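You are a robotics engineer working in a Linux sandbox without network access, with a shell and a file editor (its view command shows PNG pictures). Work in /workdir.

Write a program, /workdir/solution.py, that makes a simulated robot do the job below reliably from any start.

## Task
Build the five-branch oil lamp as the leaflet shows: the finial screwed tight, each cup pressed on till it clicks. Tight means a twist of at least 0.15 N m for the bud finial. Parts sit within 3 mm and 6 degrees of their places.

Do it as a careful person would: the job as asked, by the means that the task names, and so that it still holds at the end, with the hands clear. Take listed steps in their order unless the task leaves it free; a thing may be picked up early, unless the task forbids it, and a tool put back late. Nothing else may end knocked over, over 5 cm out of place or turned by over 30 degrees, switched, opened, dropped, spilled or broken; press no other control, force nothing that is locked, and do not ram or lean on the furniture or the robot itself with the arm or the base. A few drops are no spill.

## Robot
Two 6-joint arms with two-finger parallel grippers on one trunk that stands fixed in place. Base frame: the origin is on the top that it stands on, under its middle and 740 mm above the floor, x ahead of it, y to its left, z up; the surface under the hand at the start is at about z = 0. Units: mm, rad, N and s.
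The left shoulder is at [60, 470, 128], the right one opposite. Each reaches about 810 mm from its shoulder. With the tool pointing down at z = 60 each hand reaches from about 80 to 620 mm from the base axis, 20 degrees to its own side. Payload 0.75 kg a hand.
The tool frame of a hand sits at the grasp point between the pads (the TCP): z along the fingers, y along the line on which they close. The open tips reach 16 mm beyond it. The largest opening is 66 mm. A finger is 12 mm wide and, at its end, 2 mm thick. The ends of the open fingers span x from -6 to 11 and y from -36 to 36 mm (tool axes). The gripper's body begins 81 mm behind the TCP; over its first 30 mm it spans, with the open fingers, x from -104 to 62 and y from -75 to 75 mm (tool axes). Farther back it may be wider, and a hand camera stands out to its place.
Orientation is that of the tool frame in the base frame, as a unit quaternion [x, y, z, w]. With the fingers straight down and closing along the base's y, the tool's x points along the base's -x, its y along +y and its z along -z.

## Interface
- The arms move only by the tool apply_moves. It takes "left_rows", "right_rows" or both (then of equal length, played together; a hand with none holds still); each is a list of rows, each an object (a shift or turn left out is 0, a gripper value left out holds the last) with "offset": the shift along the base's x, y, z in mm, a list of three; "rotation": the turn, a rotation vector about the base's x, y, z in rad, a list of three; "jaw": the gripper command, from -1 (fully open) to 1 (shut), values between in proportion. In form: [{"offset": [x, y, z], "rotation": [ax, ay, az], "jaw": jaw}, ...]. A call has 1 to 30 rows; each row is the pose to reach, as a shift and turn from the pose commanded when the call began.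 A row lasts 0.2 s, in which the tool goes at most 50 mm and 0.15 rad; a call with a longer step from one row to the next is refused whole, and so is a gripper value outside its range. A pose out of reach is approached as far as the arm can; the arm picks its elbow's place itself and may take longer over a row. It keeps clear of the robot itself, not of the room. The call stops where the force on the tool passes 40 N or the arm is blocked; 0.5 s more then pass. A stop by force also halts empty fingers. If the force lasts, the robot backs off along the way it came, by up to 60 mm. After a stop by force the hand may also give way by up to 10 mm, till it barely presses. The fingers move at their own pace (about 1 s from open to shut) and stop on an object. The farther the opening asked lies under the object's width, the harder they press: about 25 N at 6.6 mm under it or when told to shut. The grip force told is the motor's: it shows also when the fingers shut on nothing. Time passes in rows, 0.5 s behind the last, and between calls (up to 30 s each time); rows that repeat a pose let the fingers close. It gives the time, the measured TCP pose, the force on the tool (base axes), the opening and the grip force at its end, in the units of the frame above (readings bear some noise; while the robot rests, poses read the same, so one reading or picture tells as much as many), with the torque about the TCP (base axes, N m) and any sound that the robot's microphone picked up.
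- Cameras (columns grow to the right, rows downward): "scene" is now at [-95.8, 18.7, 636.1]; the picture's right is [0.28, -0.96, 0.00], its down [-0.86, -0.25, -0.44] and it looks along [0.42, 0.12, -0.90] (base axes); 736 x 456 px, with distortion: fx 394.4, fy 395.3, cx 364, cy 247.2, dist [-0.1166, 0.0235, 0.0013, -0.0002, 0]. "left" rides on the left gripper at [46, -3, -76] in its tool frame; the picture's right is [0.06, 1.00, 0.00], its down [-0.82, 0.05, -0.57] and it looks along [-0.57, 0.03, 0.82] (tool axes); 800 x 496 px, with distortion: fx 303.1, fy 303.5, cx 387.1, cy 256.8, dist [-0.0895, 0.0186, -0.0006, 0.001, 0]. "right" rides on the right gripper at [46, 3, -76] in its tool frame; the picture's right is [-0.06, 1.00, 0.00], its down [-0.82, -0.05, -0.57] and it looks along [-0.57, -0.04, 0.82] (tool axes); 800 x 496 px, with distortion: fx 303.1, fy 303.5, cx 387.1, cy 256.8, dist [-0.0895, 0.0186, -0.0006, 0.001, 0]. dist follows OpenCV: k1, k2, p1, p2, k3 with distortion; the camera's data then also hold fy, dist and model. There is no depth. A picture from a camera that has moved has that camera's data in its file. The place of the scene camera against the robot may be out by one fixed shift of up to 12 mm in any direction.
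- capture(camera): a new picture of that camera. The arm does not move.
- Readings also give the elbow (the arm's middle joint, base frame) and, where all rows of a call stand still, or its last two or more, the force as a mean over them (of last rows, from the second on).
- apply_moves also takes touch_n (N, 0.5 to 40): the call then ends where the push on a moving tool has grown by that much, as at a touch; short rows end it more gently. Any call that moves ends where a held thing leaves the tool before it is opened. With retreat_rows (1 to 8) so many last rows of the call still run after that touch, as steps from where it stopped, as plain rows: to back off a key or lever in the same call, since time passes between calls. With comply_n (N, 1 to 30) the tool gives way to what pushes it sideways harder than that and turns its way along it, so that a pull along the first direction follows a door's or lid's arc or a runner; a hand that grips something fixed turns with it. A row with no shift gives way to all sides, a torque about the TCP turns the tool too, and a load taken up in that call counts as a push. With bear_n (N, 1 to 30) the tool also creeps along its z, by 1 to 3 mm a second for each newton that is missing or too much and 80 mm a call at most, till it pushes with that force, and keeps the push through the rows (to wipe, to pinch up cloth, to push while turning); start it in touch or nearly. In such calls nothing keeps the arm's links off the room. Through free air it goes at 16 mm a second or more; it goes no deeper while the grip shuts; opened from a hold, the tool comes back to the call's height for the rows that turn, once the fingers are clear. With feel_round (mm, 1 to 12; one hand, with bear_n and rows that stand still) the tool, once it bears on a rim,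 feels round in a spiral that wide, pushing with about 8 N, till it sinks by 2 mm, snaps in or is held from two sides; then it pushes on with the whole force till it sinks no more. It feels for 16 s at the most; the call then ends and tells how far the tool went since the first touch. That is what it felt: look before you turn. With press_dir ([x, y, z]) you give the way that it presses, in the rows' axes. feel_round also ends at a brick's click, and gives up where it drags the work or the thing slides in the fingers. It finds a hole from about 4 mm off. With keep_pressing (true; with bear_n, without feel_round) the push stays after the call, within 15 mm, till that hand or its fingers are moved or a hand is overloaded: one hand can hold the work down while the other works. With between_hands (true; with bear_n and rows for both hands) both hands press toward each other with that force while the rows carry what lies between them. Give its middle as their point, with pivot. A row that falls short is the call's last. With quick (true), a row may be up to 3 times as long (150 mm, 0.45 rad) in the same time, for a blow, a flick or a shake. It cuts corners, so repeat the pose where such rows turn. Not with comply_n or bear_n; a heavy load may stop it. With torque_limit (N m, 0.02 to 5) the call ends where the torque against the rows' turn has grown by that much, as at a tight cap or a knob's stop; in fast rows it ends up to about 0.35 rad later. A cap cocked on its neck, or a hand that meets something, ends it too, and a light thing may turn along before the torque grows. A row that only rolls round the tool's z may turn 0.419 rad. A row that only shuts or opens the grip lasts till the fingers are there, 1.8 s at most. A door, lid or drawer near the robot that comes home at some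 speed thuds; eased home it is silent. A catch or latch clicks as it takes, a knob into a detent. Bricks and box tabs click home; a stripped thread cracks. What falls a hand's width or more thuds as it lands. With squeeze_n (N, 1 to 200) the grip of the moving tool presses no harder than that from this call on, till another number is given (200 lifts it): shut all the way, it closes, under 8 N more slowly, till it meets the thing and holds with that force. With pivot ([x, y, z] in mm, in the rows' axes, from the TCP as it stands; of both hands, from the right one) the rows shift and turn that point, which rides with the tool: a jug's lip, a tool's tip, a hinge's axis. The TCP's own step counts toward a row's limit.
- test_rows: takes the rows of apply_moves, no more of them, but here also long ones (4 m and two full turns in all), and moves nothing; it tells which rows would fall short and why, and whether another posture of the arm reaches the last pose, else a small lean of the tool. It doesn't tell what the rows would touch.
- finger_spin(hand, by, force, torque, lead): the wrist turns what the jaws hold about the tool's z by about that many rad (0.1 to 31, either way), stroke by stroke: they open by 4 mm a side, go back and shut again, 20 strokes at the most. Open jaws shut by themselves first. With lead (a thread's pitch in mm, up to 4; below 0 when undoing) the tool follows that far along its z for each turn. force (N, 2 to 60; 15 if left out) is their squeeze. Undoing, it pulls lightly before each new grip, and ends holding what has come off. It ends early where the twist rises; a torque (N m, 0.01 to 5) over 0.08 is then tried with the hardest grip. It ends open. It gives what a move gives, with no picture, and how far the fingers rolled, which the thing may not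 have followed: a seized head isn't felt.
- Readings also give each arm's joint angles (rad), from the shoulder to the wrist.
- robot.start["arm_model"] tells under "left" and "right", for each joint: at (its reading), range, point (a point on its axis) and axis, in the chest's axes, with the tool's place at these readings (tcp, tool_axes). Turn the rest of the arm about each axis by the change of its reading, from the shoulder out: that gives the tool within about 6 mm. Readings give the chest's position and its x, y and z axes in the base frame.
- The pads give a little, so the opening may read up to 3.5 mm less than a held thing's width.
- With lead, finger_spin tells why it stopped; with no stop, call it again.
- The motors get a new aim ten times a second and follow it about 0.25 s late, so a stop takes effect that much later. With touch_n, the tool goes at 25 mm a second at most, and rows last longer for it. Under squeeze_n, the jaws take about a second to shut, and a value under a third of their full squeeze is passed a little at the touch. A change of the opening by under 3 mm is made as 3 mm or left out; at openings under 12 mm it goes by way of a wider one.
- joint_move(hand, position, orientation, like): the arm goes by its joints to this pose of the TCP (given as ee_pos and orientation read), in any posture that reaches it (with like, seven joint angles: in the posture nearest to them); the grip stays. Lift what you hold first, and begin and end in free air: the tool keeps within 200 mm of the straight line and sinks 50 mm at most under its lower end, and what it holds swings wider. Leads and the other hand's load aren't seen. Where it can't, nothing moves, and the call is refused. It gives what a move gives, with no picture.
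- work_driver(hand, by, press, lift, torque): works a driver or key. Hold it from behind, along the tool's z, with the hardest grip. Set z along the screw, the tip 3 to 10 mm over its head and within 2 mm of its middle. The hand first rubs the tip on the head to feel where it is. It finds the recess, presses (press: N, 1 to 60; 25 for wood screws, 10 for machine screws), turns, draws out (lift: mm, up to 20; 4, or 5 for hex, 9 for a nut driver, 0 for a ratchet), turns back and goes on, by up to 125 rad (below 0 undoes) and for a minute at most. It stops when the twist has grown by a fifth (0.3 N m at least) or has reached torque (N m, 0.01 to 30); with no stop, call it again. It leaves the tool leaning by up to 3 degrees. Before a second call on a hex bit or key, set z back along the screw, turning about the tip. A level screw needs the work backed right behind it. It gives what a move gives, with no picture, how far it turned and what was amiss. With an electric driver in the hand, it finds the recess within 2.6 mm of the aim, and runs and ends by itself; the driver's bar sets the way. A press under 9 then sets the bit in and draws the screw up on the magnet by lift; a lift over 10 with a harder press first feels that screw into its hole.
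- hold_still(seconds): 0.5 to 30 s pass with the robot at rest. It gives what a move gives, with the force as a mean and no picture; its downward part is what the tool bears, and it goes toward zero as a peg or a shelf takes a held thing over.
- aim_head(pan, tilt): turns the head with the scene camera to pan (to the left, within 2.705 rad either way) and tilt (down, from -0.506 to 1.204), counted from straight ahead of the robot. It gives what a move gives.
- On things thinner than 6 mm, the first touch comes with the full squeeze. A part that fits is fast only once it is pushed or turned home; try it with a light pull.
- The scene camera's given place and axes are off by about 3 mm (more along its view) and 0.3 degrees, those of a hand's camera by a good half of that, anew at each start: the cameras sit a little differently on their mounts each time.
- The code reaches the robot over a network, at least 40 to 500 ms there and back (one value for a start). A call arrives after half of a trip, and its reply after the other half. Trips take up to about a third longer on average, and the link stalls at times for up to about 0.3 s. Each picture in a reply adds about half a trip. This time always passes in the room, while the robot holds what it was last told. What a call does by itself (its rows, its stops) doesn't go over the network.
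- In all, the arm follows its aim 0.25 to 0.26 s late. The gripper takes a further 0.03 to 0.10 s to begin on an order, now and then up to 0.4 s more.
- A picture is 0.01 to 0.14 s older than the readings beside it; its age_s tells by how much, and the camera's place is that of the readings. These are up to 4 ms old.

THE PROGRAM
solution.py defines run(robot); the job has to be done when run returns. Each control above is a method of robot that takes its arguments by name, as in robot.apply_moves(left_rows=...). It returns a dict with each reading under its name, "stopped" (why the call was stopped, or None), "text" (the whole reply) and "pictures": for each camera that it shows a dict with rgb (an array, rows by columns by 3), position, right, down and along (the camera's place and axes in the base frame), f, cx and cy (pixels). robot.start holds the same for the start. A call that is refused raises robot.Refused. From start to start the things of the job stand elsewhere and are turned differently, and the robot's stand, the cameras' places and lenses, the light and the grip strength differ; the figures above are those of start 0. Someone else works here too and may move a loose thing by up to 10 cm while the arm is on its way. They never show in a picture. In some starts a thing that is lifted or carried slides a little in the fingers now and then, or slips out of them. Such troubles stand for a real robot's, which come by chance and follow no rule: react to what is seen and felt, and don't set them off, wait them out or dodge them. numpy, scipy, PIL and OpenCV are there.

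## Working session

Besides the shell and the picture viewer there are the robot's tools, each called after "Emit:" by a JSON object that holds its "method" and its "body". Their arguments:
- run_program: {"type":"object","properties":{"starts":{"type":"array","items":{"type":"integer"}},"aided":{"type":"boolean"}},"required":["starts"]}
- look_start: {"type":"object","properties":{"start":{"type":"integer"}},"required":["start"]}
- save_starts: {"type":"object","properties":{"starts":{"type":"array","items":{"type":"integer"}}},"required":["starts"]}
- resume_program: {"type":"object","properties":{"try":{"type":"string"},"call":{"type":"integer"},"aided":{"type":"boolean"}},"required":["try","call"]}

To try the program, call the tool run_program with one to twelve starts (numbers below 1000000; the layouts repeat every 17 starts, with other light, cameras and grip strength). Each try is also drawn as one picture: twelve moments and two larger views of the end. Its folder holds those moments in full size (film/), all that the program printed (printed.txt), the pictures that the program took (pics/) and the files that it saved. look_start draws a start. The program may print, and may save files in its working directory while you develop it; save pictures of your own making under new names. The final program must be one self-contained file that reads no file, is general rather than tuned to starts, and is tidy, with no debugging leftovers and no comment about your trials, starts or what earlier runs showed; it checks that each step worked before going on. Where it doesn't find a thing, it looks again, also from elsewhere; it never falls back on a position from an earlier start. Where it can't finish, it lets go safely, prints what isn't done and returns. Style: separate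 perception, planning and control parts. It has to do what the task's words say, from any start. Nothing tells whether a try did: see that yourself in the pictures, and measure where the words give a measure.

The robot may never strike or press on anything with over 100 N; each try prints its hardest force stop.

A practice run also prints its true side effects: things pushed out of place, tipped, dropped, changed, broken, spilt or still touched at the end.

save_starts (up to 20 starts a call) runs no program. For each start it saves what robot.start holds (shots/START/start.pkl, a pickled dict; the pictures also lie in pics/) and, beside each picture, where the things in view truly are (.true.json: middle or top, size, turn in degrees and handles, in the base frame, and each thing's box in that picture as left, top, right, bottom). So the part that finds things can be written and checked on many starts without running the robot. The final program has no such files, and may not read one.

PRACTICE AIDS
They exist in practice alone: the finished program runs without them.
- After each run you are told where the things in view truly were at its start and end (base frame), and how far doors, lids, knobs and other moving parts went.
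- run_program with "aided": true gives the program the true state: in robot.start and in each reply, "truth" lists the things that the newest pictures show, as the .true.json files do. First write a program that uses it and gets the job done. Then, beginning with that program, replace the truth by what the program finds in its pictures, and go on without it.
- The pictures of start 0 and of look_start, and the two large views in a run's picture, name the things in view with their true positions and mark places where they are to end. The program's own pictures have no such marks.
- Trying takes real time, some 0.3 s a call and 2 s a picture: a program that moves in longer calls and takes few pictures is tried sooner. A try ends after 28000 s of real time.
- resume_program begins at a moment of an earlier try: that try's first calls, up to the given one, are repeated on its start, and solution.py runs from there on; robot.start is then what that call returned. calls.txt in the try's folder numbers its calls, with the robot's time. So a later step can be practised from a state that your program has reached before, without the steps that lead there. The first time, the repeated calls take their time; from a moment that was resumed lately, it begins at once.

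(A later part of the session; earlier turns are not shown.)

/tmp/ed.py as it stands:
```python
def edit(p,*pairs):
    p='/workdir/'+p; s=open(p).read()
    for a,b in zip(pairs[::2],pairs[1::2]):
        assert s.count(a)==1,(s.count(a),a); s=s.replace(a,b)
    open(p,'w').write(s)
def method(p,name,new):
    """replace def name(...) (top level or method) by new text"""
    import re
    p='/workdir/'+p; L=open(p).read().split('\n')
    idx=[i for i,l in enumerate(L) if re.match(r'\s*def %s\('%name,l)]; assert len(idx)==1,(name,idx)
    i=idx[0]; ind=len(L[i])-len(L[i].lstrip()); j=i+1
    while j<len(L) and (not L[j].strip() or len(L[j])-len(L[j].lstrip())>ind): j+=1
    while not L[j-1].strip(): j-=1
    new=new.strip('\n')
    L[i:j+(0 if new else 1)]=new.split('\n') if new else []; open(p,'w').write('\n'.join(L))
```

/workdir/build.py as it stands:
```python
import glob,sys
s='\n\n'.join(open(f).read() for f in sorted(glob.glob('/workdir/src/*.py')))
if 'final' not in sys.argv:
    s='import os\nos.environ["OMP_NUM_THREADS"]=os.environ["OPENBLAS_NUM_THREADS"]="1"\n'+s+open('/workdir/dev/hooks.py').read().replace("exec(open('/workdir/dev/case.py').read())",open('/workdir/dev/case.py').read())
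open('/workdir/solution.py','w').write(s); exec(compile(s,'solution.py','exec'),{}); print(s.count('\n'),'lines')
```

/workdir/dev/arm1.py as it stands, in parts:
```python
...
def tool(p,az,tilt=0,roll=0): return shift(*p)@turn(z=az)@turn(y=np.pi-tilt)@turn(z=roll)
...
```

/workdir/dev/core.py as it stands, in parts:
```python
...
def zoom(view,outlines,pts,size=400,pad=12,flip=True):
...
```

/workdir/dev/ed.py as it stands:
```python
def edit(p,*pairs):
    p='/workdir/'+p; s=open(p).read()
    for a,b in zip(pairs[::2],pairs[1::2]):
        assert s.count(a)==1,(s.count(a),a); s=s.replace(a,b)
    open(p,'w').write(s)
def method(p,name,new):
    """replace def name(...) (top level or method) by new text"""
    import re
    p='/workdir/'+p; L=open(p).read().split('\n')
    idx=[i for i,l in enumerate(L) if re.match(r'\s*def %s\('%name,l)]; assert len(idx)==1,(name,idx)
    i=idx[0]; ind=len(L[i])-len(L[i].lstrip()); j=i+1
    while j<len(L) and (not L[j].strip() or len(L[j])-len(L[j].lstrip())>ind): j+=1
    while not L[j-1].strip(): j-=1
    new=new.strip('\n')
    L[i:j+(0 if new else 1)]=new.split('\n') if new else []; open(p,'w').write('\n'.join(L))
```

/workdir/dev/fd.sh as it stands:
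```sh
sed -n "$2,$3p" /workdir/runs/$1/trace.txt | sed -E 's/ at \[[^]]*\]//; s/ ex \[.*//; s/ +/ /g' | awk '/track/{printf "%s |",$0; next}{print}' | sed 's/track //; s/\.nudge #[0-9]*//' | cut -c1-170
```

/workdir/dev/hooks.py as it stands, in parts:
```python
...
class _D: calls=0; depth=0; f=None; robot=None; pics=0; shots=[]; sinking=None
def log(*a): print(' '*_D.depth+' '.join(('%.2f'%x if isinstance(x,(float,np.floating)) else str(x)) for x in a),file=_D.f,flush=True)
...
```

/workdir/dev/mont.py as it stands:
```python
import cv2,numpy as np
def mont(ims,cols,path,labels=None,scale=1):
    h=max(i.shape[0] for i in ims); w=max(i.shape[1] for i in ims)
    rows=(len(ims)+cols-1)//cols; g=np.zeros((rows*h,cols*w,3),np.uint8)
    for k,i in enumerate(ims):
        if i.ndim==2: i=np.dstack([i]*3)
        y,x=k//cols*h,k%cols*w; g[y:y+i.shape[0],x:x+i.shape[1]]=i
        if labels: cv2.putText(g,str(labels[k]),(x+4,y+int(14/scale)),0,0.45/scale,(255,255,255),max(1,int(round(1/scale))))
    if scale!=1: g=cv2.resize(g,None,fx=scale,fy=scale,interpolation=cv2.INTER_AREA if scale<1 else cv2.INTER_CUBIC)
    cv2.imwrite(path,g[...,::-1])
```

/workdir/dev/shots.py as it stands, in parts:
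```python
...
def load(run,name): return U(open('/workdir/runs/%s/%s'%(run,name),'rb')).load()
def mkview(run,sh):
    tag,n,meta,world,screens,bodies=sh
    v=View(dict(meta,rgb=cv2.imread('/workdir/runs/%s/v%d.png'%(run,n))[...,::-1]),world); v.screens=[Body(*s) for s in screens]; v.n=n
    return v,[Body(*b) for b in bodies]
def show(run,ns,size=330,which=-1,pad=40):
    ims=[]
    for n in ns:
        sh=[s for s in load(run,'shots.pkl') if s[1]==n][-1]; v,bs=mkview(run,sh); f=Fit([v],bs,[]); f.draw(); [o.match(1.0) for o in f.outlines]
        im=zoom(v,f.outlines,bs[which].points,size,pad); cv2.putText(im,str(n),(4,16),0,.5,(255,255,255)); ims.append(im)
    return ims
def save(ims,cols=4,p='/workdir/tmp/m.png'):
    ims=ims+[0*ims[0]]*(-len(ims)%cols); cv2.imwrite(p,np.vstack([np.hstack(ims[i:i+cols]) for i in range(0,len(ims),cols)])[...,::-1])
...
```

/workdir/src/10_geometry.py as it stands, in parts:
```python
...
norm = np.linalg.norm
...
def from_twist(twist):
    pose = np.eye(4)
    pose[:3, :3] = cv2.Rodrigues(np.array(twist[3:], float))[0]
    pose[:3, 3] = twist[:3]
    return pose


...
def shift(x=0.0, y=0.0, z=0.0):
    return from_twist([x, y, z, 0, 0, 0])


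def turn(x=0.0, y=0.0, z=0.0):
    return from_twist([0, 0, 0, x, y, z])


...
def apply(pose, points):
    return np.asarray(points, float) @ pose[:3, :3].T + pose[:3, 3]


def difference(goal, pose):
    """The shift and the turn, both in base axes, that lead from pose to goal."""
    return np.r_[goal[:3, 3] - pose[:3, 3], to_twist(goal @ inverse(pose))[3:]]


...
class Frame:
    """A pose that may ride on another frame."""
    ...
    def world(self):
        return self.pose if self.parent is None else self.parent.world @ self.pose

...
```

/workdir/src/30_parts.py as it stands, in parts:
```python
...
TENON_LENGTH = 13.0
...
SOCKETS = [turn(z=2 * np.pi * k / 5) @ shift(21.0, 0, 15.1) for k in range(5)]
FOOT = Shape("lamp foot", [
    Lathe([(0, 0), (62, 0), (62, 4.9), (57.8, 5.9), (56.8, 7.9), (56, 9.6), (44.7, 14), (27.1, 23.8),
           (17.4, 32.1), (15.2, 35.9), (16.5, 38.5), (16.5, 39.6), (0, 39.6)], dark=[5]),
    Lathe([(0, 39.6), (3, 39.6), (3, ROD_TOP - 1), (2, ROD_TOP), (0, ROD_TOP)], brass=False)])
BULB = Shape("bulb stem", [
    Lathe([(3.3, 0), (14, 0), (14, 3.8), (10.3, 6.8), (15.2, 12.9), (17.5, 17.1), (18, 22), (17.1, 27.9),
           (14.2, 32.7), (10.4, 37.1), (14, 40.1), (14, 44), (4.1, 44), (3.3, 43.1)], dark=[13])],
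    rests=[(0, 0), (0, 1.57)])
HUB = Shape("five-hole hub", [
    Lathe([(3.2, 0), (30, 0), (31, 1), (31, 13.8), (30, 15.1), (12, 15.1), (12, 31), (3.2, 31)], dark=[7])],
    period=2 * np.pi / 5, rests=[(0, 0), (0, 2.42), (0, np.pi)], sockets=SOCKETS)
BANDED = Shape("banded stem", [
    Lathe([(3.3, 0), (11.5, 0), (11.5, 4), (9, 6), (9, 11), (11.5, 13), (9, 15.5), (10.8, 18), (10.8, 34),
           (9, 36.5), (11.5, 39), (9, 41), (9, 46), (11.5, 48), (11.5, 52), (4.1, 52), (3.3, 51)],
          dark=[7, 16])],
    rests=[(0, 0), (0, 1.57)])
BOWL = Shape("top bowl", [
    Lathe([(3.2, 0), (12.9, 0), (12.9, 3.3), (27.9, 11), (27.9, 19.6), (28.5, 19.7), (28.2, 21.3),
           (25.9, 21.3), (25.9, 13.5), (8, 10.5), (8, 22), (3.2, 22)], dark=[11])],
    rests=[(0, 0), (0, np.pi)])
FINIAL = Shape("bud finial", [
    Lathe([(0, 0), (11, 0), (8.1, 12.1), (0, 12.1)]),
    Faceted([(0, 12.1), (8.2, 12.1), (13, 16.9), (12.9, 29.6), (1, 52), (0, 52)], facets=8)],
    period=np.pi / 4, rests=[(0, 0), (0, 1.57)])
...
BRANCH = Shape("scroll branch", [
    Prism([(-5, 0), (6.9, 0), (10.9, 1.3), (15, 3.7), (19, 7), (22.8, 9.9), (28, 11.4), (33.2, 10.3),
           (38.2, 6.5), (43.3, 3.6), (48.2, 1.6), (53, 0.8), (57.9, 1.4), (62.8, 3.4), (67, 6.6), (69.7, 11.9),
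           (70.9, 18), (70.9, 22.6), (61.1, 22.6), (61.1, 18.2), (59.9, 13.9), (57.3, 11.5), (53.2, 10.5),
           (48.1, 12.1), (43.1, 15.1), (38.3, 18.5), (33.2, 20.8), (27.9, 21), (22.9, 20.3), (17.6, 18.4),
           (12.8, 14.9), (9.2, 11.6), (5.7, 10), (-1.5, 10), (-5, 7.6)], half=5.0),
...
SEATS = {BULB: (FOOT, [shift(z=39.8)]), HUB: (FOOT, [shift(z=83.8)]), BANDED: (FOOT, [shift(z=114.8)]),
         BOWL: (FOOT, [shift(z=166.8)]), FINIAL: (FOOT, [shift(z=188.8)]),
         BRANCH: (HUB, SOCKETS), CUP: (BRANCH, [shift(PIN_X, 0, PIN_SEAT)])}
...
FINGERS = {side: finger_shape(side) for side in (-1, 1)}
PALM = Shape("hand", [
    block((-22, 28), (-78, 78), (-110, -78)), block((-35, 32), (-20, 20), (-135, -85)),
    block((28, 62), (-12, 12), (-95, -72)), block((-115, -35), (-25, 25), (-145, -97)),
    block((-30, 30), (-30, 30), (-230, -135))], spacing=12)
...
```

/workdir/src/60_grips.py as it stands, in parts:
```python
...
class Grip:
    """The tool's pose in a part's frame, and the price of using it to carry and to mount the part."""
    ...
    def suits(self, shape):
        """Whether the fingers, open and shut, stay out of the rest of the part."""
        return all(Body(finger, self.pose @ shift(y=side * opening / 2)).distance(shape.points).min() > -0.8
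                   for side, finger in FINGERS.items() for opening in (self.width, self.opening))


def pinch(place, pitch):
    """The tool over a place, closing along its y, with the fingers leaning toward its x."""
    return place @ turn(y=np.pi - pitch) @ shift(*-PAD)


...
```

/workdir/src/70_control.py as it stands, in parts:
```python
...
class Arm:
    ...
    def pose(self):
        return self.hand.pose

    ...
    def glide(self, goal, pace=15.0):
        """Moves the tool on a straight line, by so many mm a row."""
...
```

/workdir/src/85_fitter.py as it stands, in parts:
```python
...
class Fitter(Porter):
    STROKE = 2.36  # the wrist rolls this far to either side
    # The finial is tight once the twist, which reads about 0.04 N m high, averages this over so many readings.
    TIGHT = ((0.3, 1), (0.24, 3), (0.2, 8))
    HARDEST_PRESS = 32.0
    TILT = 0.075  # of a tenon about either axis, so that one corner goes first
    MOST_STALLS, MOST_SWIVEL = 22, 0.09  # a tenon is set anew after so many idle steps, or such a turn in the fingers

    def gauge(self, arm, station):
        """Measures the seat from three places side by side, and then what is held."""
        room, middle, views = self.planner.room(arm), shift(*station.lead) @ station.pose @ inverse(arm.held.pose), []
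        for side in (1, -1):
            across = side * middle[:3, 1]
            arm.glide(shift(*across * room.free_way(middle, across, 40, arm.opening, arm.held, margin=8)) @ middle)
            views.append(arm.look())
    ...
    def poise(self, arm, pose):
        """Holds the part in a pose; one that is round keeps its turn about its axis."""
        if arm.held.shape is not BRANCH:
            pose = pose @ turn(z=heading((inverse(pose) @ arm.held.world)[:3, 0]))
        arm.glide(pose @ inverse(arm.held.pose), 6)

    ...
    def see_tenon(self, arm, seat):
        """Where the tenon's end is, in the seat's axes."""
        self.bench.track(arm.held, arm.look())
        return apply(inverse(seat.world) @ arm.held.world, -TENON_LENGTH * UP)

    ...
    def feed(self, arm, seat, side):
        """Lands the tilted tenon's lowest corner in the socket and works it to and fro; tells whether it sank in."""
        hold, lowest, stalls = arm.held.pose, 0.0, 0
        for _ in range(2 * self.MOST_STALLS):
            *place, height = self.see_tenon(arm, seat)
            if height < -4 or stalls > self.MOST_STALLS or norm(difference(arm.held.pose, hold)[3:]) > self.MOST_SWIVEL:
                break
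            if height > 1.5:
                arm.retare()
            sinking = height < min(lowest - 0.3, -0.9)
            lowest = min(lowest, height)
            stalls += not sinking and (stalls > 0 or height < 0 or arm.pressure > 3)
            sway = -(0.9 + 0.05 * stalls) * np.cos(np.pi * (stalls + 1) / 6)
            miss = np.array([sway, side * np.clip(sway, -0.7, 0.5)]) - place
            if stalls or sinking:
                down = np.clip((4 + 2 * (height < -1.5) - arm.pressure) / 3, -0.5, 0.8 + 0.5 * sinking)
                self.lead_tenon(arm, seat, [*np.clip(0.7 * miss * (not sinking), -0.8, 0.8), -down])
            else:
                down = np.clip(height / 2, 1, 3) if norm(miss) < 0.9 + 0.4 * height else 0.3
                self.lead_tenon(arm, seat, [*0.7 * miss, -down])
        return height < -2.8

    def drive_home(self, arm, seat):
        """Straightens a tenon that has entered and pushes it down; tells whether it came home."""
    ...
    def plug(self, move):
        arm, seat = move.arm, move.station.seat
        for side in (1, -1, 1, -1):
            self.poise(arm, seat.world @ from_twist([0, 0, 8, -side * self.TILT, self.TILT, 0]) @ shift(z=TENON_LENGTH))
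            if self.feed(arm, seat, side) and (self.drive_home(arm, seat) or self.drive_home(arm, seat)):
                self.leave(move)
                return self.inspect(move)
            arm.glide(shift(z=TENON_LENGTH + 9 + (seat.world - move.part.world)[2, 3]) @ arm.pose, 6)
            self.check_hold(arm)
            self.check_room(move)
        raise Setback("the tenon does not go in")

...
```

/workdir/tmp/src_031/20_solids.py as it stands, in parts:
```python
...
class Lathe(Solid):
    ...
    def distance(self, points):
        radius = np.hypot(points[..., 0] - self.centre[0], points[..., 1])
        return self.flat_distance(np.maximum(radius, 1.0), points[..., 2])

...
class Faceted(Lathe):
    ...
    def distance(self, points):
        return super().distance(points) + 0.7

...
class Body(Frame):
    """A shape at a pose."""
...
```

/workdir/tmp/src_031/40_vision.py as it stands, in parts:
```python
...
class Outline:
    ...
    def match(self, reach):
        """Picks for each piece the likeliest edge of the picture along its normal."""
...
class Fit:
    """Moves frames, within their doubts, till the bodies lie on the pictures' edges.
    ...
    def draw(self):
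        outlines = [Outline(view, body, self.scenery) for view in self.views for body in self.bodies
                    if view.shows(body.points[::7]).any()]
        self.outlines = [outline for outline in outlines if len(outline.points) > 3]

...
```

```bash
cd /workdir/dev; bash fd.sh 039_start6 131 260 | cut -c1-120 | awk 'NR%2==0'; cat > tv.py <<'E'
from shots import *
ims=[]; raw=[]
for a in sys.argv[2:]:
    run=sys.argv[1]; S=load(run,'shots.pkl'); sh=[s for s in S if s[0]=='track' and s[1]>=int(a)][0]; v,bs=mkview(run,sh); b=bs[-1]
    f=Fit([v],bs,[]); f.draw(); [o.match(1.0) for o in f.outlines]; P=apply(b.world,[[-8,0,-13],[8,0,0],[0,8,-13],[0,-8,-13]])
    ims.append(zoom(v,f.outlines,P,400,12)); raw.append(zoom(v,[],P,400,12)); cv2.putText(ims[-1],str(sh[1]),(4,16),0,.5,(255,255,255))
save(raw+ims,len(ims))
E
python tv.py 039_start6 455 503 553
```

```text
 v571 tip [ 1.18 2.11 2.79 4.82 4.49 -0.25] sup 0.92 0.83 sw 0.0 |  [0.92 0.01 0.5 ] F [-4. 5.9 3.1] p1.4
 v575 tip [ 0.66 2.28 2.78 4.84 4.87 -0.41] sup 0.90 0.80 sw -0.1 |  [0.39 0.92 0.32] F [-3.3 1.5 2.7] p-2.8
 v579 tip [ 1.88 1.56 1.38 4.97 4.5 -0.16] sup 0.91 0.82 sw -0.1 |  [ 0.6 0.57 -0.8 ] F [-3. 1.4 3.7] p-0.9
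 v583 tip [ 2.12 1. 1.05 4.88 4.82 -0.1 ] sup 0.90 0.82 sw -0.3 |  [ 0.87 0.1 -0.8 ] F [-2.8 -2.5 5.1] p-1.2
 v587 tip [ 1.27 0.18 -1.49 4.89 6.42 0.11] sup 0.93 0.79 sw -1.5 |  [ 0. 0. -0.72] F [-1.8 -5.2 10. ] p2.4
 v591 tip [ 0.8 -0.07 -1.42 4.87 7.14 0.23] sup 0.92 0.80 sw -0.2 |  [-0.1 -0.45 0.09] F [-3.9 -1.7 8.1] p2.3
 v595 tip [ 0.68 -0.17 -0.92 4.83 7.54 0.27] sup 0.92 0.79 sw -0.2 |  [ 0.05 -0.88 -0.37] F [-4.5 3.9 9.6] p6.3
 v599 tip [ 0.3 -0.13 -1.16 4.87 7.61 0.24] sup 0.93 0.81 sw 0.0 |  [-0.29 -0.23 -0.22] F [-4.3 8.3 5.5] p4.1
 v603 tip [ 0.15 -0.1 -1.12 4.88 7.76 0.23] sup 0.93 0.81 sw -0.1 |  [ 0.02 0.94 -0.34] F [-2.8 -1.9 8.9] p2.8
 v607 tip [-0.46 -1.17 -1.24 5.16 10.19 0.56] sup 0.90 0.82 sw -2.6 | -> False
v609 tip [ 0.25 -1.4 11.33 5. 9.75 0.61] sup 0.92 0.83 sw -0.1 |OFFSET (-1, 0.3) -1
feed #610 t424
 v613 tip [ 0.73 1.55 14.99 5.01 4.92 -0.3 ] sup 0.96 0.75 sw 0.1 |  [ 0.87 -0.42 0.5 ] F [-5.3 10.5 13. ] p7.1
 v617 tip [-1.37 2.38 15.71 5.09 5.23 -0.44] sup 0.94 0.69 sw 0.1 |  [ 0.38 0.94 -0.8 ] F [-4.9 4.4 13.7] p3.4
 v621 tip [ 0.33 2.64 14.18 5.28 4.86 -0.5 ] sup 0.96 0.79 sw 0.1 |  [ 0.75 0.3 -0.8 ] F [-4.6 0.7 17. ] p3.6
 v625 tip [ 0.88 3.13 14.36 5.51 4.99 -0.58] sup 0.94 0.81 sw 0.1 |  [ 1.09 -0.29 -0.55] F [-7.4 8.1 12.7] p1.0
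 v629 tip [ 0.79 3.41 14.25 5.67 5.02 -0.65] sup 0.94 0.80 sw 0.0 |  [ 1.09 -0.29 -0.8 ] F [-7.4 2. 18.7] p2.8
 v633 tip [-1.58 3.71 14.29 5.8 5.92 -0.64] sup 0.95 0.70 sw -0.0 |  [ 1. -0.13 -0.8 ] F [-9.9 7.1 16.7] p1.4
 v637 tip [-1.46 3.77 13.29 5.87 6. -0.59] sup 0.94 0.77 sw 0.1 |  [ 0.8 0.21 -0.8 ] F [-9.8 4.3 19.6] p1.3
 v641 tip [-1.39 4.11 13.01 6.05 6.1 -0.87] sup 0.95 0.79 sw -0.0 |  [ 0.29 1.09 -0.8 ] F [-12.5 9.8 14. ] p-2.6
 v645 tip [-1.04 4.54 13.05 6.36 6.27 -0.74] sup 0.95 0.79 sw 0.1 |  [ 0.29 1.09 -0.8 ] F [-11.4 6.9 13.9] p-3.0
 v649 tip [ 0.58 3.72 11.16 6.22 5.98 -0.67] sup 0.91 0.78 sw -0.0 |  [ 0.92 0. -0.8 ] F [-10.4 0.1 21.2] p2.6
 v653 tip [ 0.93 3.43 10.24 6.27 5.94 -0.56] sup 0.93 0.76 sw 0.0 |  [ 1.09 -0.29 -0.63] F [-11.7 5.2 19.8] p1.7
 v657 tip [-0.77 2.83 10.09 6.34 6.6 -0.35] sup 0.92 0.73 sw 0.1 |  [ 1.09 -0.29 -0.8 ] F [-12.8 5.3 22.2] p2.6
.glide #660 miss [ 1.24 -1.99 -0.43 -0.04 -0.27 -0.08] F [-0.7 -0.5 5. ] p0.0
```

View /workdir/tmp/m.png

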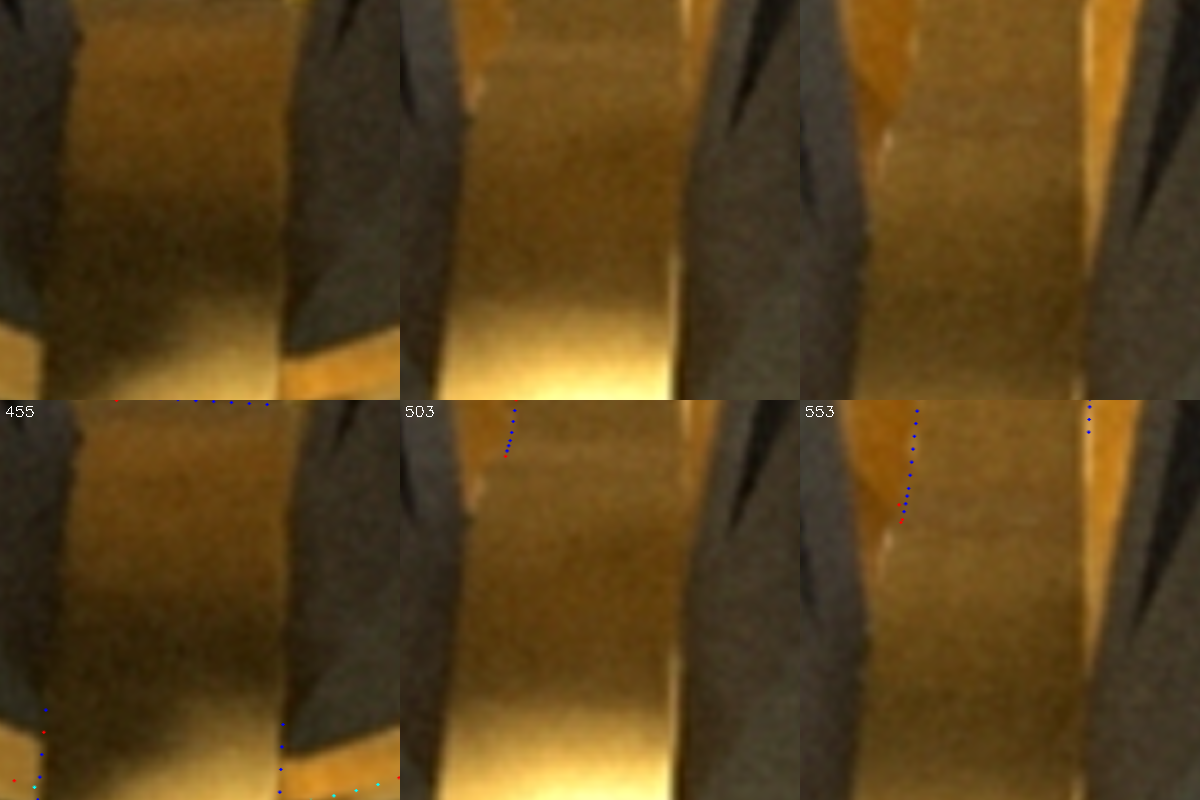

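```bash
cd /workdir; cat src/65_planning.py
```

```text
# ======================================================================================
# Planning, part 2: free ways for an arm, and how a part gets to its seat
# ======================================================================================


def arm_bodies(linkage, joints, opening):
    upper, fore, tool = linkage.frames(joints)
    return [Body(UPPER_ARM, upper), Body(FOREARM, fore), Body(PALM, tool)] + [
        Body(shape, tool @ shift(y=side * opening / 2)) for side, shape in FINGERS.items()]


def strain(linkage, joints):
    """How ill postures suit fine work; endless where the arm can't take them."""
    leeway = linkage.leeway(joints)
    price = (2.5 * ramp(joints[..., 2], 1.25, 0.56) ** 2 + 0.5 * joints[..., 3] ** 2 + ramp(joints[..., 4], 0.7, 0.25)
             + ramp(joints[..., 1], -0.3, -0.6) + 0.1 * abs(joints[..., 5]) + ramp(leeway, 0.2, 0))
    return np.where(leeway > 0.02, price, np.inf)


class Room:
    """What one arm has to keep clear of."""

    FAR = 30.0
    ARM_SLACK = 5.0  # the arm and the hand's body keep this much farther off than the fingers

    def __init__(self, linkage, bodies, sides):
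        self.linkage, self.sides = linkage, sides
        self.clouds = [body.points for body in bodies]
        self.boxes = np.array([[cloud.min(0), cloud.max(0)] for cloud in self.clouds])
        self.own_base = np.array([body.distance(linkage.shoulder) < 0 for body in bodies])

    def gap(self, body):
        shape, points = body.shape, body.points
        low, high = points.min(0), points.max(0)
        near = ((self.boxes[:, 0] < high + self.FAR) & (self.boxes[:, 1] > low - self.FAR)).all(1)
        gap = min(self.FAR, low[2] + 3, low[1] - self.sides[0], self.sides[1] - high[1])
        back = inverse(body.world)
        for k in np.flatnonzero(near & ~(self.own_base & (shape is UPPER_ARM))):
            points = apply(back, self.clouds[k])
            points = points[((points > shape.low - self.FAR) & (points < shape.high + self.FAR)).all(1)]
            gap = shape.distance(points).min(initial=gap)
        return gap

    def clearance(self, joints, opening, held=None):
        """The least gap round the arm and what it holds (a body posed in the tool frame)."""
        bodies = arm_bodies(self.linkage, joints, opening)
        bodies += [Body(held.shape, bodies[2].pose @ held.pose)] if held else []
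        return min(self.gap(body) - self.ARM_SLACK * (k < 3) for k, body in enumerate(bodies))

    def allows(self, tool, opening, held=None, margin=2.5):
        joints = self.linkage.joints(tool)
        return self.linkage.leeway(joints) > 0 and self.clearance(joints, opening, held) > margin

    def free_way(self, tool, direction, most, opening, held=None, margin=2.5):
        """How far, up to the most, the tool can go straight in a direction."""
        ways = np.linspace(0, most, int(np.ceil(most / 10)) + 1)
        for reached, way in zip(ways, ways[1:]):
            if not self.allows(shift(*way * direction) @ tool, opening, held, margin):
                return reached
        return most

    def tightness(self, shape, grip, station):
        """The price of the lack of room for the hand to come and go at a station, open and with the part."""
        tool, held = station.pose @ grip.pose, shape and Body(shape, inverse(grip.pose))
        back = grip.approach if station.seat is None else norm(station.lead)
        least = np.inf
        for share in np.linspace(0, 1, 4):
            for pose, opening, load in ((tool @ shift(z=-share * back), grip.opening, None),
                                        (shift(*share * station.lead) @ tool, grip.width, share == 1 and held)):
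                joints = self.linkage.joints(pose)
                least = min(least, self.clearance(joints, opening, load) if self.linkage.leeway(joints) > 0 else 0)
                if least < 2.5:
                    return np.inf
        return 1.5 * ramp(least, 9, 2.5)

    def swing_is_free(self, start, goal, opening, held, margin):
        """The margin is asked for in mid-swing; near an end that has less it tapers off."""
        probes = np.array([apply(self.linkage.pose(joints), PALM.points[::40]) for joints in (start, goal)])
        length = 1.2 * norm(probes[1] - probes[0], axis=1).max() + 120 * abs(goal - start)[3:].sum() + 1
        ends = 0.75 * np.array([self.clearance(joints, opening, held) for joints in (start, goal)]) - 1.5
        way = 5.0
        while way < length:
            joints = start + (goal - start) * way / length
            needed = min(margin, ends[0] + 0.12 * way, ends[1] + 0.12 * (length - way))
            gap = self.clearance(joints, opening, held)
            if gap < needed or self.linkage.leeway(joints) < -0.15:
                return False
            way += gap - needed + 8
        return True

    def waypoints(self, joints, scattered):
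        """Postures by way of which the arm might get away from this one."""
        tool = self.linkage.pose(joints)
        inward = unit((self.linkage.shoulder - tool[:3, 3]) * [1, 1, 0])
        steps = [50 * UP, 110 * UP, 180 * UP, 80 * inward + 15 * UP, 160 * inward + 30 * UP,
                 -60 * tool[:3, 2], 70 * tool[:3, 0], -70 * tool[:3, 0]]
        points = [self.linkage.joints(shift(*step) @ tool) for step in steps]
        points += [self.linkage.posture(joints[0], distance, 310, roll=joints[5]) for distance in (230, 350)]
        points += [joints + [waist, -rise, 0, 0, 0, 0] for waist, rise in ((0.3, 0), (-0.3, 0), (0, 0.2), (0, 0.4))]
        spread = np.outer(np.linspace(0.3, 1.5, scattered), [0.2, 0.15, 0.2, 0.3, 0.3, 0.3])
        return points + list(joints + spread * np.random.default_rng(0).normal(size=spread.shape))

    def route(self, start, goal, opening, held):
        """Joint angles to swing through, one after the other, to get to the goal; None if there is no way."""
        for margin, scattered in ((18, 0), (18, 60), (10, 120)):
            points = [joints for end in (start, goal) for joints in self.waypoints(end, scattered)
                      if self.linkage.leeway(joints) > 0 and self.clearance(joints, opening, held) > margin]
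            points = np.array([start, goal] + points)
            lengths, free = norm((points[:, None] - points) * [2, 2, 2, 1, 1, 1], axis=2) + 0.5, set()
            for _ in range(400):
                totals, onward = dijkstra(lengths, indices=1, return_predecessors=True)
                if np.isinf(totals[0]):
                    break
                path = [0]
                while path[-1] != 1:
                    path.append(onward[path[-1]])
                for leg in zip(path, path[1:]):
                    if leg not in free and not self.swing_is_free(*points[list(leg)], opening, held, margin):
                        lengths[leg] = lengths[leg[::-1]] = np.inf
                        break
                    free.add(leg)
                else:
                    return points[path[1:]]
        return None


# A pose for a part, the shift from there into free air, a price, and the lamp's seat if it is one.
Station = namedtuple("Station", "pose lead price seat", defaults=(50 * UP, 0.0, None))
# An arm takes a part, regarded as turned by the spin, with a grip and brings it to a station.
Move = namedtuple("Move", "arm part spin grip station")


class Planner:
    HUB_TURNS = np.array([turn(z=yaw) for yaw in evenly(12, HUB.period)])
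    BRANCH_LEAD = (24, 0, 38)

    def __init__(self, bench, arms):
        self.bench, self.arms = bench, arms
        self.grudges = Counter()  # added prices of an arm with a grip

    def room(self, arm, without=(), extra=()):
        bodies = [body for body in self.bench.bodies() if body not in without] + list(extra)
        for other in self.arms:
            bodies += arm_bodies(other.linkage, other.joints, other.opening) if other is not arm else []
        return Room(arm.linkage, bodies, self.bench.sides)

    def finished_lamp(self):
        """Bodies for the branches and cups that are yet to come; without a hub, for every way it may be turned."""
        hubs = [hub.world for hub in self.bench.mounted(HUB)] or [
            self.bench.foot.world @ SEATS[HUB][1][0] @ turn(z=yaw) for yaw in evenly(3, HUB.period)]
        return [Body(shape, hub @ socket @ pose) for hub in hubs for socket in SOCKETS
                for shape, pose in ((BRANCH, np.eye(4)), (CUP, SEATS[CUP][1][0]))]

    def rests(self, part, keep_clear=()):
        """Stations on the table with room all round: in the part's usual rest, and lying as it does now."""
        shape = part.shape
        others = [body for body in self.bench.bodies() + self.finished_lamp() + list(keep_clear) if body is not part]
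        cloud = np.concatenate([body.points[::3, :2] for body in others])
        places = np.mgrid[100:501:50, -400:401:50].reshape(2, -1).T
        gaps = [norm(cloud - place, axis=1).min() - shape.radius for place in places]
        present = min(shape.rests, key=lambda rest: norm(rest[2, :3] - part.world[2, :3]) if shape is BRANCH
                      else abs(lean(rest) - lean(part.world)))
        poses = [resting(shape, turn(z=yaw) @ rest, np.zeros(2)).pose
                 for rest in shape.rests if rest is present or rest is shape.rests[0]
                 for yaw in (evenly(12) if lean(rest) > 0.1 else evenly(3, shape.period) if shape.period else [0])]
        return [Station(shift(*place) @ pose, price=0.6 * ramp(gap, 60, 15))
                for place, gap in zip(places, gaps) if gap > 15 for pose in poses]

    def ease(self, shape, poses):
        """For each arm and each of the poses, the least strain of holding the shape there to mount it."""
        grips = np.concatenate([spins(shape) @ grip.pose for grip in GRIPS[shape] if np.isfinite(grip.mounting)])
        tools = np.array(poses)[..., None, :, :] @ grips
        palms = tools[..., :3, 3] - 110 * tools[..., :3, 2]
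        cramped = sum(4 * ramp(body.distance(palms), 130, 70) for body in (self.bench.leaflet, self.bench.mast) if body)
        return np.array([(strain(arm.linkage, arm.linkage.joints(tools)) + cramped).min(-1) for arm in self.arms])

    def socket_price(self, room, socket):
        """The price of the easiest hold in which an arm has room to plug a branch into the socket."""
        grips = [grip for grip in GRIPS[BRANCH] if np.isfinite(grip.mounting)]
        strains = strain(room.linkage, room.linkage.joints(socket @ [grip.pose for grip in grips]))
        station = Station(socket, socket[:3, :3] @ self.BRANCH_LEAD, seat=Frame(socket))
        prices = (strains[k] + room.tightness(BRANCH, grips[k], station) for k in np.argsort(strains) if strains[k] < 5)
        return next(filter(np.isfinite, prices), np.inf)

    def hub_prices(self, stand, thorough=False):
        """For each way to turn the hub, how hard its sockets are to reach, above all from the branches' side."""
        places = np.array([body.middle for body in self.bench.lying(BRANCH)] or [stand[:3, 3]])
        far = [1.5 * np.mean(norm(places - arm.linkage.shoulder, axis=1) > 560) for arm in self.arms]
        sockets = (stand @ SEATS[HUB][1][0] @ self.HUB_TURNS)[:, None] @ SOCKETS
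        prices = self.ease(BRANCH, sockets @ shift(*self.BRANCH_LEAD))
        if thorough:
            rooms = [self.room(arm, self.bench.loose + self.bench.lamp) for arm in self.arms]
            prices = np.maximum(prices, [[[self.socket_price(room, socket) for socket in five] for five in sockets]
                                         for room in rooms])
        return np.minimum((prices.T + far).min(-1), 20).sum(0)

    def goals(self, shape):
        """The stations at which a part can be mounted."""
        seats = self.bench.free_seats(shape)
        if shape is BRANCH:
            return [Station(seat.world, seat.world[:3, :3] @ self.BRANCH_LEAD, seat=seat) for seat in seats]
        if shape in (FINIAL, CUP):
            return [Station(seat.world, (23 if shape is FINIAL else 30) * UP, seat=seat) for seat in seats]
        stand = self.bench.foot.world
        turns = zip(self.HUB_TURNS, self.hub_prices(stand, thorough=True)) if shape is HUB else [(np.eye(4), 0)]
        return [Station(stand @ shift(z=ROD_TOP - 8) @ yaw, 30 * UP, price, seats[0]) for yaw, price in turns]

    def next_move(self, part):
        """The first move of the easiest way to mount the part, or None."""
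        goals = self.goals(part.shape)
        price, move = Chain(self, part, goals).easiest()
        if price > min(goal.price for goal in goals) + Chain.REGRIP + 1:
            price, move = Chain(self, part, goals, self.rests(part)).easiest()
        return move

    def move_aside(self, part, keep_clear=(), obstacles=()):
        return Chain(self, part, self.rests(part, keep_clear), obstacles=obstacles).easiest()[1]

    def is_shut_in(self, part):
        """Whether no hand could get at the part any more once the lamp has its branches."""
        near = norm((part.middle - self.bench.foot.middle)[:2]) < 170
        return near and not self.move_aside(part, obstacles=self.finished_lamp())

    def place_for_load(self, arm):
        """A station on the table for what the arm holds, just as it holds it."""
        shape, room, grip = arm.held.shape, self.room(arm), Grip(inverse(arm.held.pose), arm.opening)
        stations = [rest._replace(pose=rest.pose @ spin) for rest in self.rests(arm.held) for spin in spins(shape)]
        prices = strain(arm.linkage, arm.linkage.joints(np.array([station.pose for station in stations]) @ grip.pose))
        prices += [station.price + norm(station.pose[:3, 3] - arm.pose[:3, 3]) / 400 for station in stations]
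        return next((stations[k] for k in np.argsort(prices)[:400]
                     if np.isfinite(room.tightness(shape, grip, stations[k]))), None)

    def best_stand(self):
        """The shift of the foot, maybe none, that best brings the whole lamp within reach, and what is in its way."""
        foot, options = self.bench.foot, []
        clouds = {body: body.points[::3, :2] - foot.world[:2, 3] for body in self.bench.bodies() if body is not foot}
        for step in np.mgrid[-160:161:20, -160:161:20].reshape(2, -1).T:
            stand, track = shift(*step) @ foot.world, np.linspace(0.25 * step, step, 4)[:, None]
            price = self.ease(FINIAL, stand @ shift(z=ROD_TOP + 16)).min() + 3 * step.any() + 0.02 * norm(step)
            blocking = [body for body, cloud in clouds.items()
                        if step.any() and norm(cloud - track, axis=2).min() < FOOT.high[0] + 10]
            if np.isfinite(price) and all(body in self.bench.loose for body in blocking):
                options.append((price + 1.5 * len(blocking), stand, step, blocking))
        for thorough in (False, True):
            options = sorted(options, key=lambda option: option[0] + self.hub_prices(option[1], thorough).min())
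            options = options[:3] + options[3:24:4]
        return options[0][2:] if options else (np.zeros(2), [])

    def reach(self, part, grips, step=np.zeros(2)):
        """A move that brings a hand to a piece of the lamp and shifts it level by the step, if any; or None."""
        options = []
        for arm in self.arms:
            room = self.room(arm, [part])
            for grip in grips:
                for spin in spins(part.shape):
                    track = [Station(shift(*share * step) @ part.world @ spin, 0 * UP) for share in (0, 0.5, 1)]
                    joints = arm.linkage.joints(np.array([station.pose for station in track]) @ grip.pose)
                    price = (grip.price + self.grudges[arm, grip] + strain(arm.linkage, joints).sum()
                             + 0.3 * abs(joints[0] - arm.joints).sum())
                    options.append((price, room, track, Move(arm, part, spin, grip, track[-1])))
        return next((move for price, room, track, move in sorted(options, key=lambda option: option[0])
                     if all(np.isfinite(room.tightness(None, move.grip, station)) for station in track)), None)


class Chain:
    """Searches for moves that bring a part from where it lies, by way of rests if need be, to a goal.

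    Holds are first rated by the arm's posture alone; the room round one is checked once it is needed.
    """

    REGRIP = 3.0  # the price of setting a part down and taking it anew
    UNCHECKED = 0.5
    MOST_MOVES, MOST_CHECKS = 4, 1500

    def __init__(self, planner, part, goals, rests=(), obstacles=()):
        self.part, self.spins = part, spins(part.shape)
        self.rooms = {arm: planner.room(arm, [part], obstacles) for arm in planner.arms}
        self.holds = [(arm, grip) for arm in planner.arms for grip in GRIPS[part.shape]]
        self.stations = [Station(part.world), *goals, *rests]
        self.endings = np.float32([np.inf] + [goal.price for goal in goals] + [np.inf] * len(rests))
        self.stays = np.float32([np.inf] * (1 + len(goals)) + [rest.price + self.REGRIP for rest in rests])
        poses = np.array([station.pose for station in self.stations])[:, None] @ self.spins
        mounts = np.array([[station.seat is not None] for station in self.stations])
        self.prices = np.stack([np.float32(self.first_prices(arm, grip, poses) + np.where(mounts, grip.mounting, 0)
                                           + planner.grudges[arm, grip]) for arm, grip in self.holds], 1)
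        self.least, self.checked = self.prices.min(2), set()

    def first_prices(self, arm, grip, poses):
        tools = poses @ grip.pose
        lowest = (tools[..., 2, :3] @ PALM_CORNERS.T).min(-1) + tools[..., 2, 3]
        prices = strain(arm.linkage, arm.linkage.joints(tools)) + grip.price / 2 + self.UNCHECKED
        return np.where(lowest > Room.ARM_SLACK + 1.5, prices, np.inf)

    def cheapest(self):
        """The price of the chain that seems cheapest, and its gripping and releasing: (station, hold, spin)."""
        onward = self.endings
        for _ in range(self.MOST_MOVES - 1):
            holding = (self.least + onward[:, None]).min(0)
            onward = np.minimum(onward, (self.least + holding).min(1) + self.stays)
        holding, station, events = (self.least + onward[:, None]).min(0), 0, []
        price = (self.least[0] + holding).min()
        while np.isfinite(price) and np.isinf(self.endings[station]):
            hold = (self.least[station] + holding).argmin()
            for station in (station, (self.least[:, hold] + onward).argmin()):
                events.append((station, hold, self.prices[station, hold].argmin()))
        return price, events

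    def turned(self, station, spin):
        return self.stations[station]._replace(pose=self.stations[station].pose @ self.spins[spin])

    def easiest(self):
        """The price of the easiest chain, and its first move."""
        while len(self.checked) < self.MOST_CHECKS:
            price, events = self.cheapest()
            if not events:
                break
            if self.checked.issuperset(events):
                (_, hold, first_spin), (station, _, spin) = events[:2]
                arm, grip = self.holds[hold]
                return price, Move(arm, self.part, self.spins[first_spin], grip, self.turned(station, spin))
            for station, hold, spin in sorted(set(events) - self.checked):
                self.checked.add((station, hold, spin))
                arm, grip = self.holds[hold]
                tightness = self.rooms[arm].tightness(self.part.shape, grip, self.turned(station, spin))
                self.prices[station, hold, spin] += tightness - self.UNCHECKED
                self.least[station, hold] = self.prices[station, hold].min()
                if np.isinf(tightness):
                    break
        return np.inf, None
```

```bash
cd /workdir/dev; grep -h "perform.*branch.*seat" ../runs/036*/trace.txt | sed -E 's/.* (left|right) .* grip/\1/' | cut -c1-120 | head -40; cat > clr.py <<'E'
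from core import *
foot=Body(FOOT,np.eye(4)); lamp=[foot]+[Body(s,SEATS[s][1][0]) for s in (BULB,HUB,BANDED,BOWL,FINIAL)]; seat=lamp[2].world@SOCKETS[0]
P=np.concatenate([b.points for b in lamp])
def gap(tool,op): return min([Body(PALM,tool).distance(P).min()-5]+[Body(s,tool@shift(y=k*op/2)).distance(P).min() for k,s in FINGERS.items()])
for facing,flip in ((1,np.eye(4)),(-1,turn(z=np.pi))):
  for x,z in ((9,6.5),(16,10.8),(22,14.5),(28,16),(34,15)):
    row=[]
    for o in (.4,.5,.6,.7,.8,.9):
        g=Grip(pinch(shift(x,0,z)@flip,-facing*o),10,play=18)
        row.append('%.1f:%s%3.0f %3.0f %3.0f'%(o,' ' if g.suits(BRANCH) else 'X',gap(seat@g.pose,28),gap(seat@shift(z=21)@g.pose,10),gap(seat@shift(1.5,0,8)@turn(y=-.09)@shift(z=13)@g.pose,10)))
    print('io'[int(g.pose[0,0]>0)],x,' | '.join(row))
E
python clr.py
```

```text
left [28.  0. 16.] lean 0.40o -> seat [285. -12. 100.] q [-1.08  0.28  1.6  -0.13  0.9   0.37]
left [28.  0. 16.] lean 0.40i -> seat [269. -31.  99.] q [-1.38  0.48  1.29  0.42  1.24  1.82]
right [28.  0. 16.] lean 0.40o -> seat [279. -54.  99.] q [1.07 0.08 1.87 0.04 0.81 0.04]
right [28.  0. 16.] lean 0.40o -> seat [304. -51.  99.] q [ 0.8   0.4   1.4   0.47  1.34 -1.59]
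left [22.  0. 14.] lean 0.50i -> seat [287.  89.  99.] q [-1.3   0.4   1.45  0.45  1.45  1.13]
left [22.  0. 14.] lean 0.50i -> seat [313. 120.  99.] q [-0.66  0.14  1.84 -0.58  1.07 -1.64]
right [22.  0. 14.] lean 0.60o -> seat [309.  79. 100.] q [ 0.98  0.56  1.23  0.5   1.01 -1.08]
left [28.  0. 16.] lean 0.40o -> seat [287. 115.  99.] q [-1.1  -0.06  2.05  0.18  0.78 -0.56]
left [28.  0. 16.] lean 0.40i -> seat [288. 114.  99.] q [-1.1  -0.07  2.06  0.18  0.77  2.57]
left [34.  0. 15.] lean 0.40i -> seat [289. 114.  99.] q [-1.11 -0.08  2.08  0.19  0.77  2.56]
left [28.  0. 16.] lean 0.40o -> seat [326.  98. 100.] q [-0.79  0.65  0.99 -0.3   1.79  2.35]
left [28.  0. 16.] lean 0.40i -> seat [326.  99.  99.] q [-0.78  0.66  0.97 -0.3   1.8  -0.78]
left [34.  0. 15.] lean 0.40i -> seat [243.  57.  99.] q [-1.35  0.56  1.15  0.26  1.7   1.02]
left [22.  0. 14.] lean 0.50i -> seat [240.  89.  99.] q [-1.24 -0.07  2.1   0.27  0.73  2.51]
left [28.  0. 16.] lean 0.40i -> seat [239.  89.  99.] q [-1.22 -0.05  2.04  0.16  0.85  2.6 ]
left [22.  0. 14.] lean 0.50i -> seat [265.  93. 100.] q [-0.77  0.13  1.84 -0.62  1.11 -1.59]
right [22.  0. 14.] lean 0.50i -> seat [258.  52.  99.] q [1.09 0.38 1.5  0.33 0.93 2.4 ]
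right [28.  0. 16.] lean 0.40i -> seat [258.  52.  99.] q [1.11 0.4  1.42 0.22 1.05 2.49]
right [28.  0. 16.] lean 0.50i -> seat [258.  52.  99.] q [1.08 0.36 1.52 0.33 0.93 2.39]
right [34.  0. 15.] lean 0.40i -> seat [258.  52.  99.] q [1.1  0.39 1.45 0.23 1.04 2.48]
right [34.  0. 15.] lean 0.50i -> seat [258.  52.  99.] q [1.07 0.35 1.54 0.34 0.92 2.37]
right [22.  0. 14.] lean 0.50i -> seat [258.  52.  99.] q [1.09 0.38 1.5  0.33 0.93 2.4 ]
right [28.  0. 16.] lean 0.40i -> seat [258.  52.  98.] q [1.11 0.4  1.42 0.22 1.05 2.49]
right [28.  0. 16.] lean 0.50i -> seat [258.  52.  99.] q [1.08 0.36 1.52 0.33 0.93 2.39]
right [34.  0. 15.] lean 0.40i -> seat [258.  52.  99.] q [1.1  0.39 1.45 0.23 1.04 2.48]
left [34.  0. 15.] lean 0.40i -> seat [276.  70.  99.] q [-0.88  0.68  0.94 -0.34  1.86 -0.71]
left [28.  0. 16.] lean 0.40i -> seat [276.  71.  99.] q [-0.88  0.66  0.98 -0.35  1.85 -0.71]
right [22.  0. 14.] lean 0.50i -> seat [305. -81.  99.] q [ 1.22  0.14  1.83 -0.49  0.96 -1.94]
right [34.  0. 15.] lean 0.40i -> seat [305. -81.  99.] q [ 1.2   0.14  1.8  -0.36  1.02 -2.04]
left [22.  0. 14.] lean 0.50o -> seat [314. -57.  99.] q [-1.15  0.41  1.43  0.09  0.82 -0.25]
right [28.  0. 16.] lean 0.40o -> seat [325. -97.  99.] q [ 0.78  0.12  1.82  0.36  0.97 -0.92]
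left [16.  0. 11.] lean 0.60o -> seat [340. -60.  99.] q [-0.86  0.8   0.81 -0.62  1.44  1.42]
left [16.  0. 11.] lean 0.70o -> seat [340. -59.  99.] q [-0.83  0.78  0.88 -0.73  1.4   1.49]
left [22.  0. 14.] lean 0.70o -> seat [340. -60.  99.] q [-0.82  0.78  0.88 -0.73  1.42  1.49]
left [22.  0. 14.] lean 0.60o -> seat [340. -60.  99.] q [-0.85  0.79  0.81 -0.62  1.45  1.42]
left [28.  0. 16.] lean 0.40o -> seat [193.   5. 100.] q [-1.34  0.14  1.8   0.14  0.81 -0.07]
right [22.  0. 14.] lean 0.50i -> seat [221. -25.  99.] q [0.95 0.47 1.34 0.55 1.44 1.29]
left [22.  0. 14.] lean 0.50i -> seat [219.  -3.  99.] q [-1.03  0.47  1.35 -0.42  1.34 -1.46]
left [22.  0. 14.] lean 0.50o -> seat [194.   5.  99.] q [-1.33  0.11  1.88  0.13  0.67 -0.02]
left [28.  0. 16.] lean 0.40o -> seat [180. -16.  99.] q [-1.57  0.49  1.27  0.5   1.4  -1.58]
i 9 0.4:  -9  -5 -12 | 0.5:  -1   2  -5 | 0.6:   1   8   3 | 0.7:   1  11   9 | 0.8:X  1  10  10 | 0.9:X  1  10  10
i 16 0.4:  -4  -1  -5 | 0.5:   4   7   1 | 0.6:   8  14   8 | 0.7:   8  16  15 | 0.8:   8  15  15 | 0.9:X  7  16  15
i 22 0.4:   1   5  -1 | 0.5:   8  12   6 | 0.6:  13  20  13 | 0.7:  13  20  19 | 0.8:X 13  21  20 | 0.9:X 13  21  20
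i 28 0.4:   5   9   4 | 0.5:  12  17  11 | 0.6:  18  25  17 | 0.7:  18  25  24 | 0.8:X 19  26  26 | 0.9:X 19  25  24
i 34 0.4:  10  13   6 | 0.5:  17  21  13 | 0.6:X 20  27  21 | 0.7:X 22  31  28 | 0.8:X 22  30  29 | 0.9:X 23  30  30
o 9 0.4: -11   1  -2 | 0.5:  -3   5   1 | 0.6:   1  10   5 | 0.7:   1  11  10 | 0.8:X  1  10  10 | 0.9:X  1  10  10
o 16 0.4:  -5   7   2 | 0.5:   4  11   6 | 0.6:   8  15  10 | 0.7:   8  16  15 | 0.8:   8  15  15 | 0.9:X  7  16  15
o 22 0.4:   1  12   7 | 0.5:  10  16  11 | 0.6:  13  20  15 | 0.7:  13  20  19 | 0.8:X 13  21  20 | 0.9:X 13  21  20
o 28 0.4:   5  18  12 | 0.5:  15  22  17 | 0.6:  18  25  20 | 0.7:  18  25  24 | 0.8:X 19  26  26 | 0.9:X 19  25  24
o 34 0.4:   6  24  18 | 0.5:  17  28  23 | 0.6:X 20  31  26 | 0.7:X 22  31  30 | 0.8:X 22  30  29 | 0.9:X 23  30  30
```

```bash
cd /workdir/dev; cat > e1.py <<'E'
from ed import *
f='src/85_fitter.py'
edit(f,'''            sway = -(0.9 + 0.05 * stalls) * np.cos(np.pi * (stalls + 1) / 6)
            miss = np.array([sway, side * np.clip(sway, -0.7, 0.5)]) - place
''','''            miss = max(1.5 - 0.5 * stalls, -1.3) * np.array([1, -side]) - place
''','-side * self.TILT, self.TILT, 0]','-side * self.TILT, -self.TILT, 0]','TILT = 0.075','TILT = 0.09','= 22, 0.09','= 14, 0.09','range(2 * self.MOST_STALLS)','range(2 * self.MOST_STALLS + 6)')
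E
python e1.py; cat > case.py <<'E'
RESUME=('036_start6',453,'plug')
def resumed(job,obj,name,a):
    move=a[0]; arm,seat0=move.arm,move.station.seat; arm.drive=np.zeros(6); arm.tare=0; h0=arm.held.pose
    for k,off in enumerate([(0,0),(0,0),(0,0),(0,0)]):
        seat=Frame(seat0.pose@shift(off[0]-.5,off[1]),seat0.parent); side=(-1)**k; n=_D.calls
        log('OFFSET',off,side)
        obj.poise(arm, seat.world @ from_twist([1.5, -1.5*side, 8, -side * obj.TILT, -obj.TILT, 0]) @ shift(z=TENON_LENGTH))
        ok=obj.feed(arm,seat,side); h=ok and obj.drive_home(arm,seat); print(off,side,ok,h,_D.calls-n)
        arm.glide(shift(z=TENON_LENGTH + 9 + (seat.world - move.part.world)[2, 3]) @ arm.pose, 6)
        obj.see_tenon(arm,seat)
        if norm(difference(h0,arm.held.pose)[3:])>.15: break
E
cd ..; python build.py
```

```text
2540 lines
```

Emit:
{"method": "resume_program", "body": {"try": "036_start6", "call": 453, "aided": true}}

```text
start 6: the program ran to its end; ended at 895 s after 126 calls; force stops 0; side effects: lamp branch is still touched; picture: runs/040_start6/film.png
truly, at the start (base frame, mm): lamp foot middle [200.0, -12.0, 100.0], turned 55.0 degrees; bulb stem middle [503.0, 254.0, 22.0], turned 129.0 degrees; five-hole hub middle [491.0, 103.0, 16.0], turned -92.0 degrees; banded stem middle [317.0, -132.0, 26.0], turned -136.0 degrees; top bowl middle [353.0, -202.0, 11.0], turned 13.0 degrees; scroll branch middle [374.0, 145.0, 14.0], turned -28.0 degrees; scroll branch middle [164.0, 133.0, 14.0], turned 141.0 degrees; scroll branch middle [280.0, 355.0, 8.0], turned -176.0 degrees; scroll branch middle [343.0, 8.0, 14.0], turned -124.0 degrees; scroll branch middle [209.0, 234.0, 14.0], turned -129.0 degrees; bud finial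 middle [186.0, -161.0, 26.0], turned 12.0 degrees; wick cup middle [395.0, -87.0, 13.0], turned 165.0 degrees; wick cup middle [389.0, -320.0, 13.0], turned -147.0 degrees; wick cup middle [448.0, -14.0, 13.0], turned 81.0 degrees; wick cup middle [229.0, -322.0, 13.0], turned 139.0 degrees; wick cup middle [470.0, -365.0, 13.0], turned -177.0 degrees
truly, at the end (base frame, mm): lamp foot middle [201.0, -14.0, 100.0], turned 53.0 degrees; bulb stem middle [201.0, -13.0, 62.0], turned 105.0 degrees; five-hole hub middle [201.0, -13.0, 99.0], turned -108.0 degrees; banded stem middle [200.0, -14.0, 141.0], turned -81.0 degrees; top bowl middle [201.0, -13.0, 178.0], turned 87.0 degrees; scroll branch middle [374.0, 145.0, 14.0], turned -28.0 degrees; scroll branch middle [169.0, 33.0, 133.0], turned 120.0 degrees; scroll branch middle [280.0, 355.0, 8.0], turned -176.0 degrees; scroll branch middle [300.0, -197.0, 14.0], turned 90.0 degrees; scroll branch middle [209.0, 234.0, 14.0], turned -129.0 degrees; bud finial middle [201.0, -14.0, 215.0], turned 154.0 degrees; wick cup middle [395.0, -87.0, 13.0], turned 165.0 degrees; wick cup middle [389.0, -320.0, 13.0], turned -147.0 degrees; wick cup middle [448.0, -14.0, 13.0], turned 81.0 degrees; wick cup middle [229.0, -322.0, 13.0], turned 139.0 degrees; wick cup middle [470.0, -365.0, 13.0], turned -177.0 degrees
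(0, 0) 1 False False 36
(0, 0) -1 False False 42
(0, 0) 1 False False 42
calls 579 real 346 cpu 15 lamp 6
```

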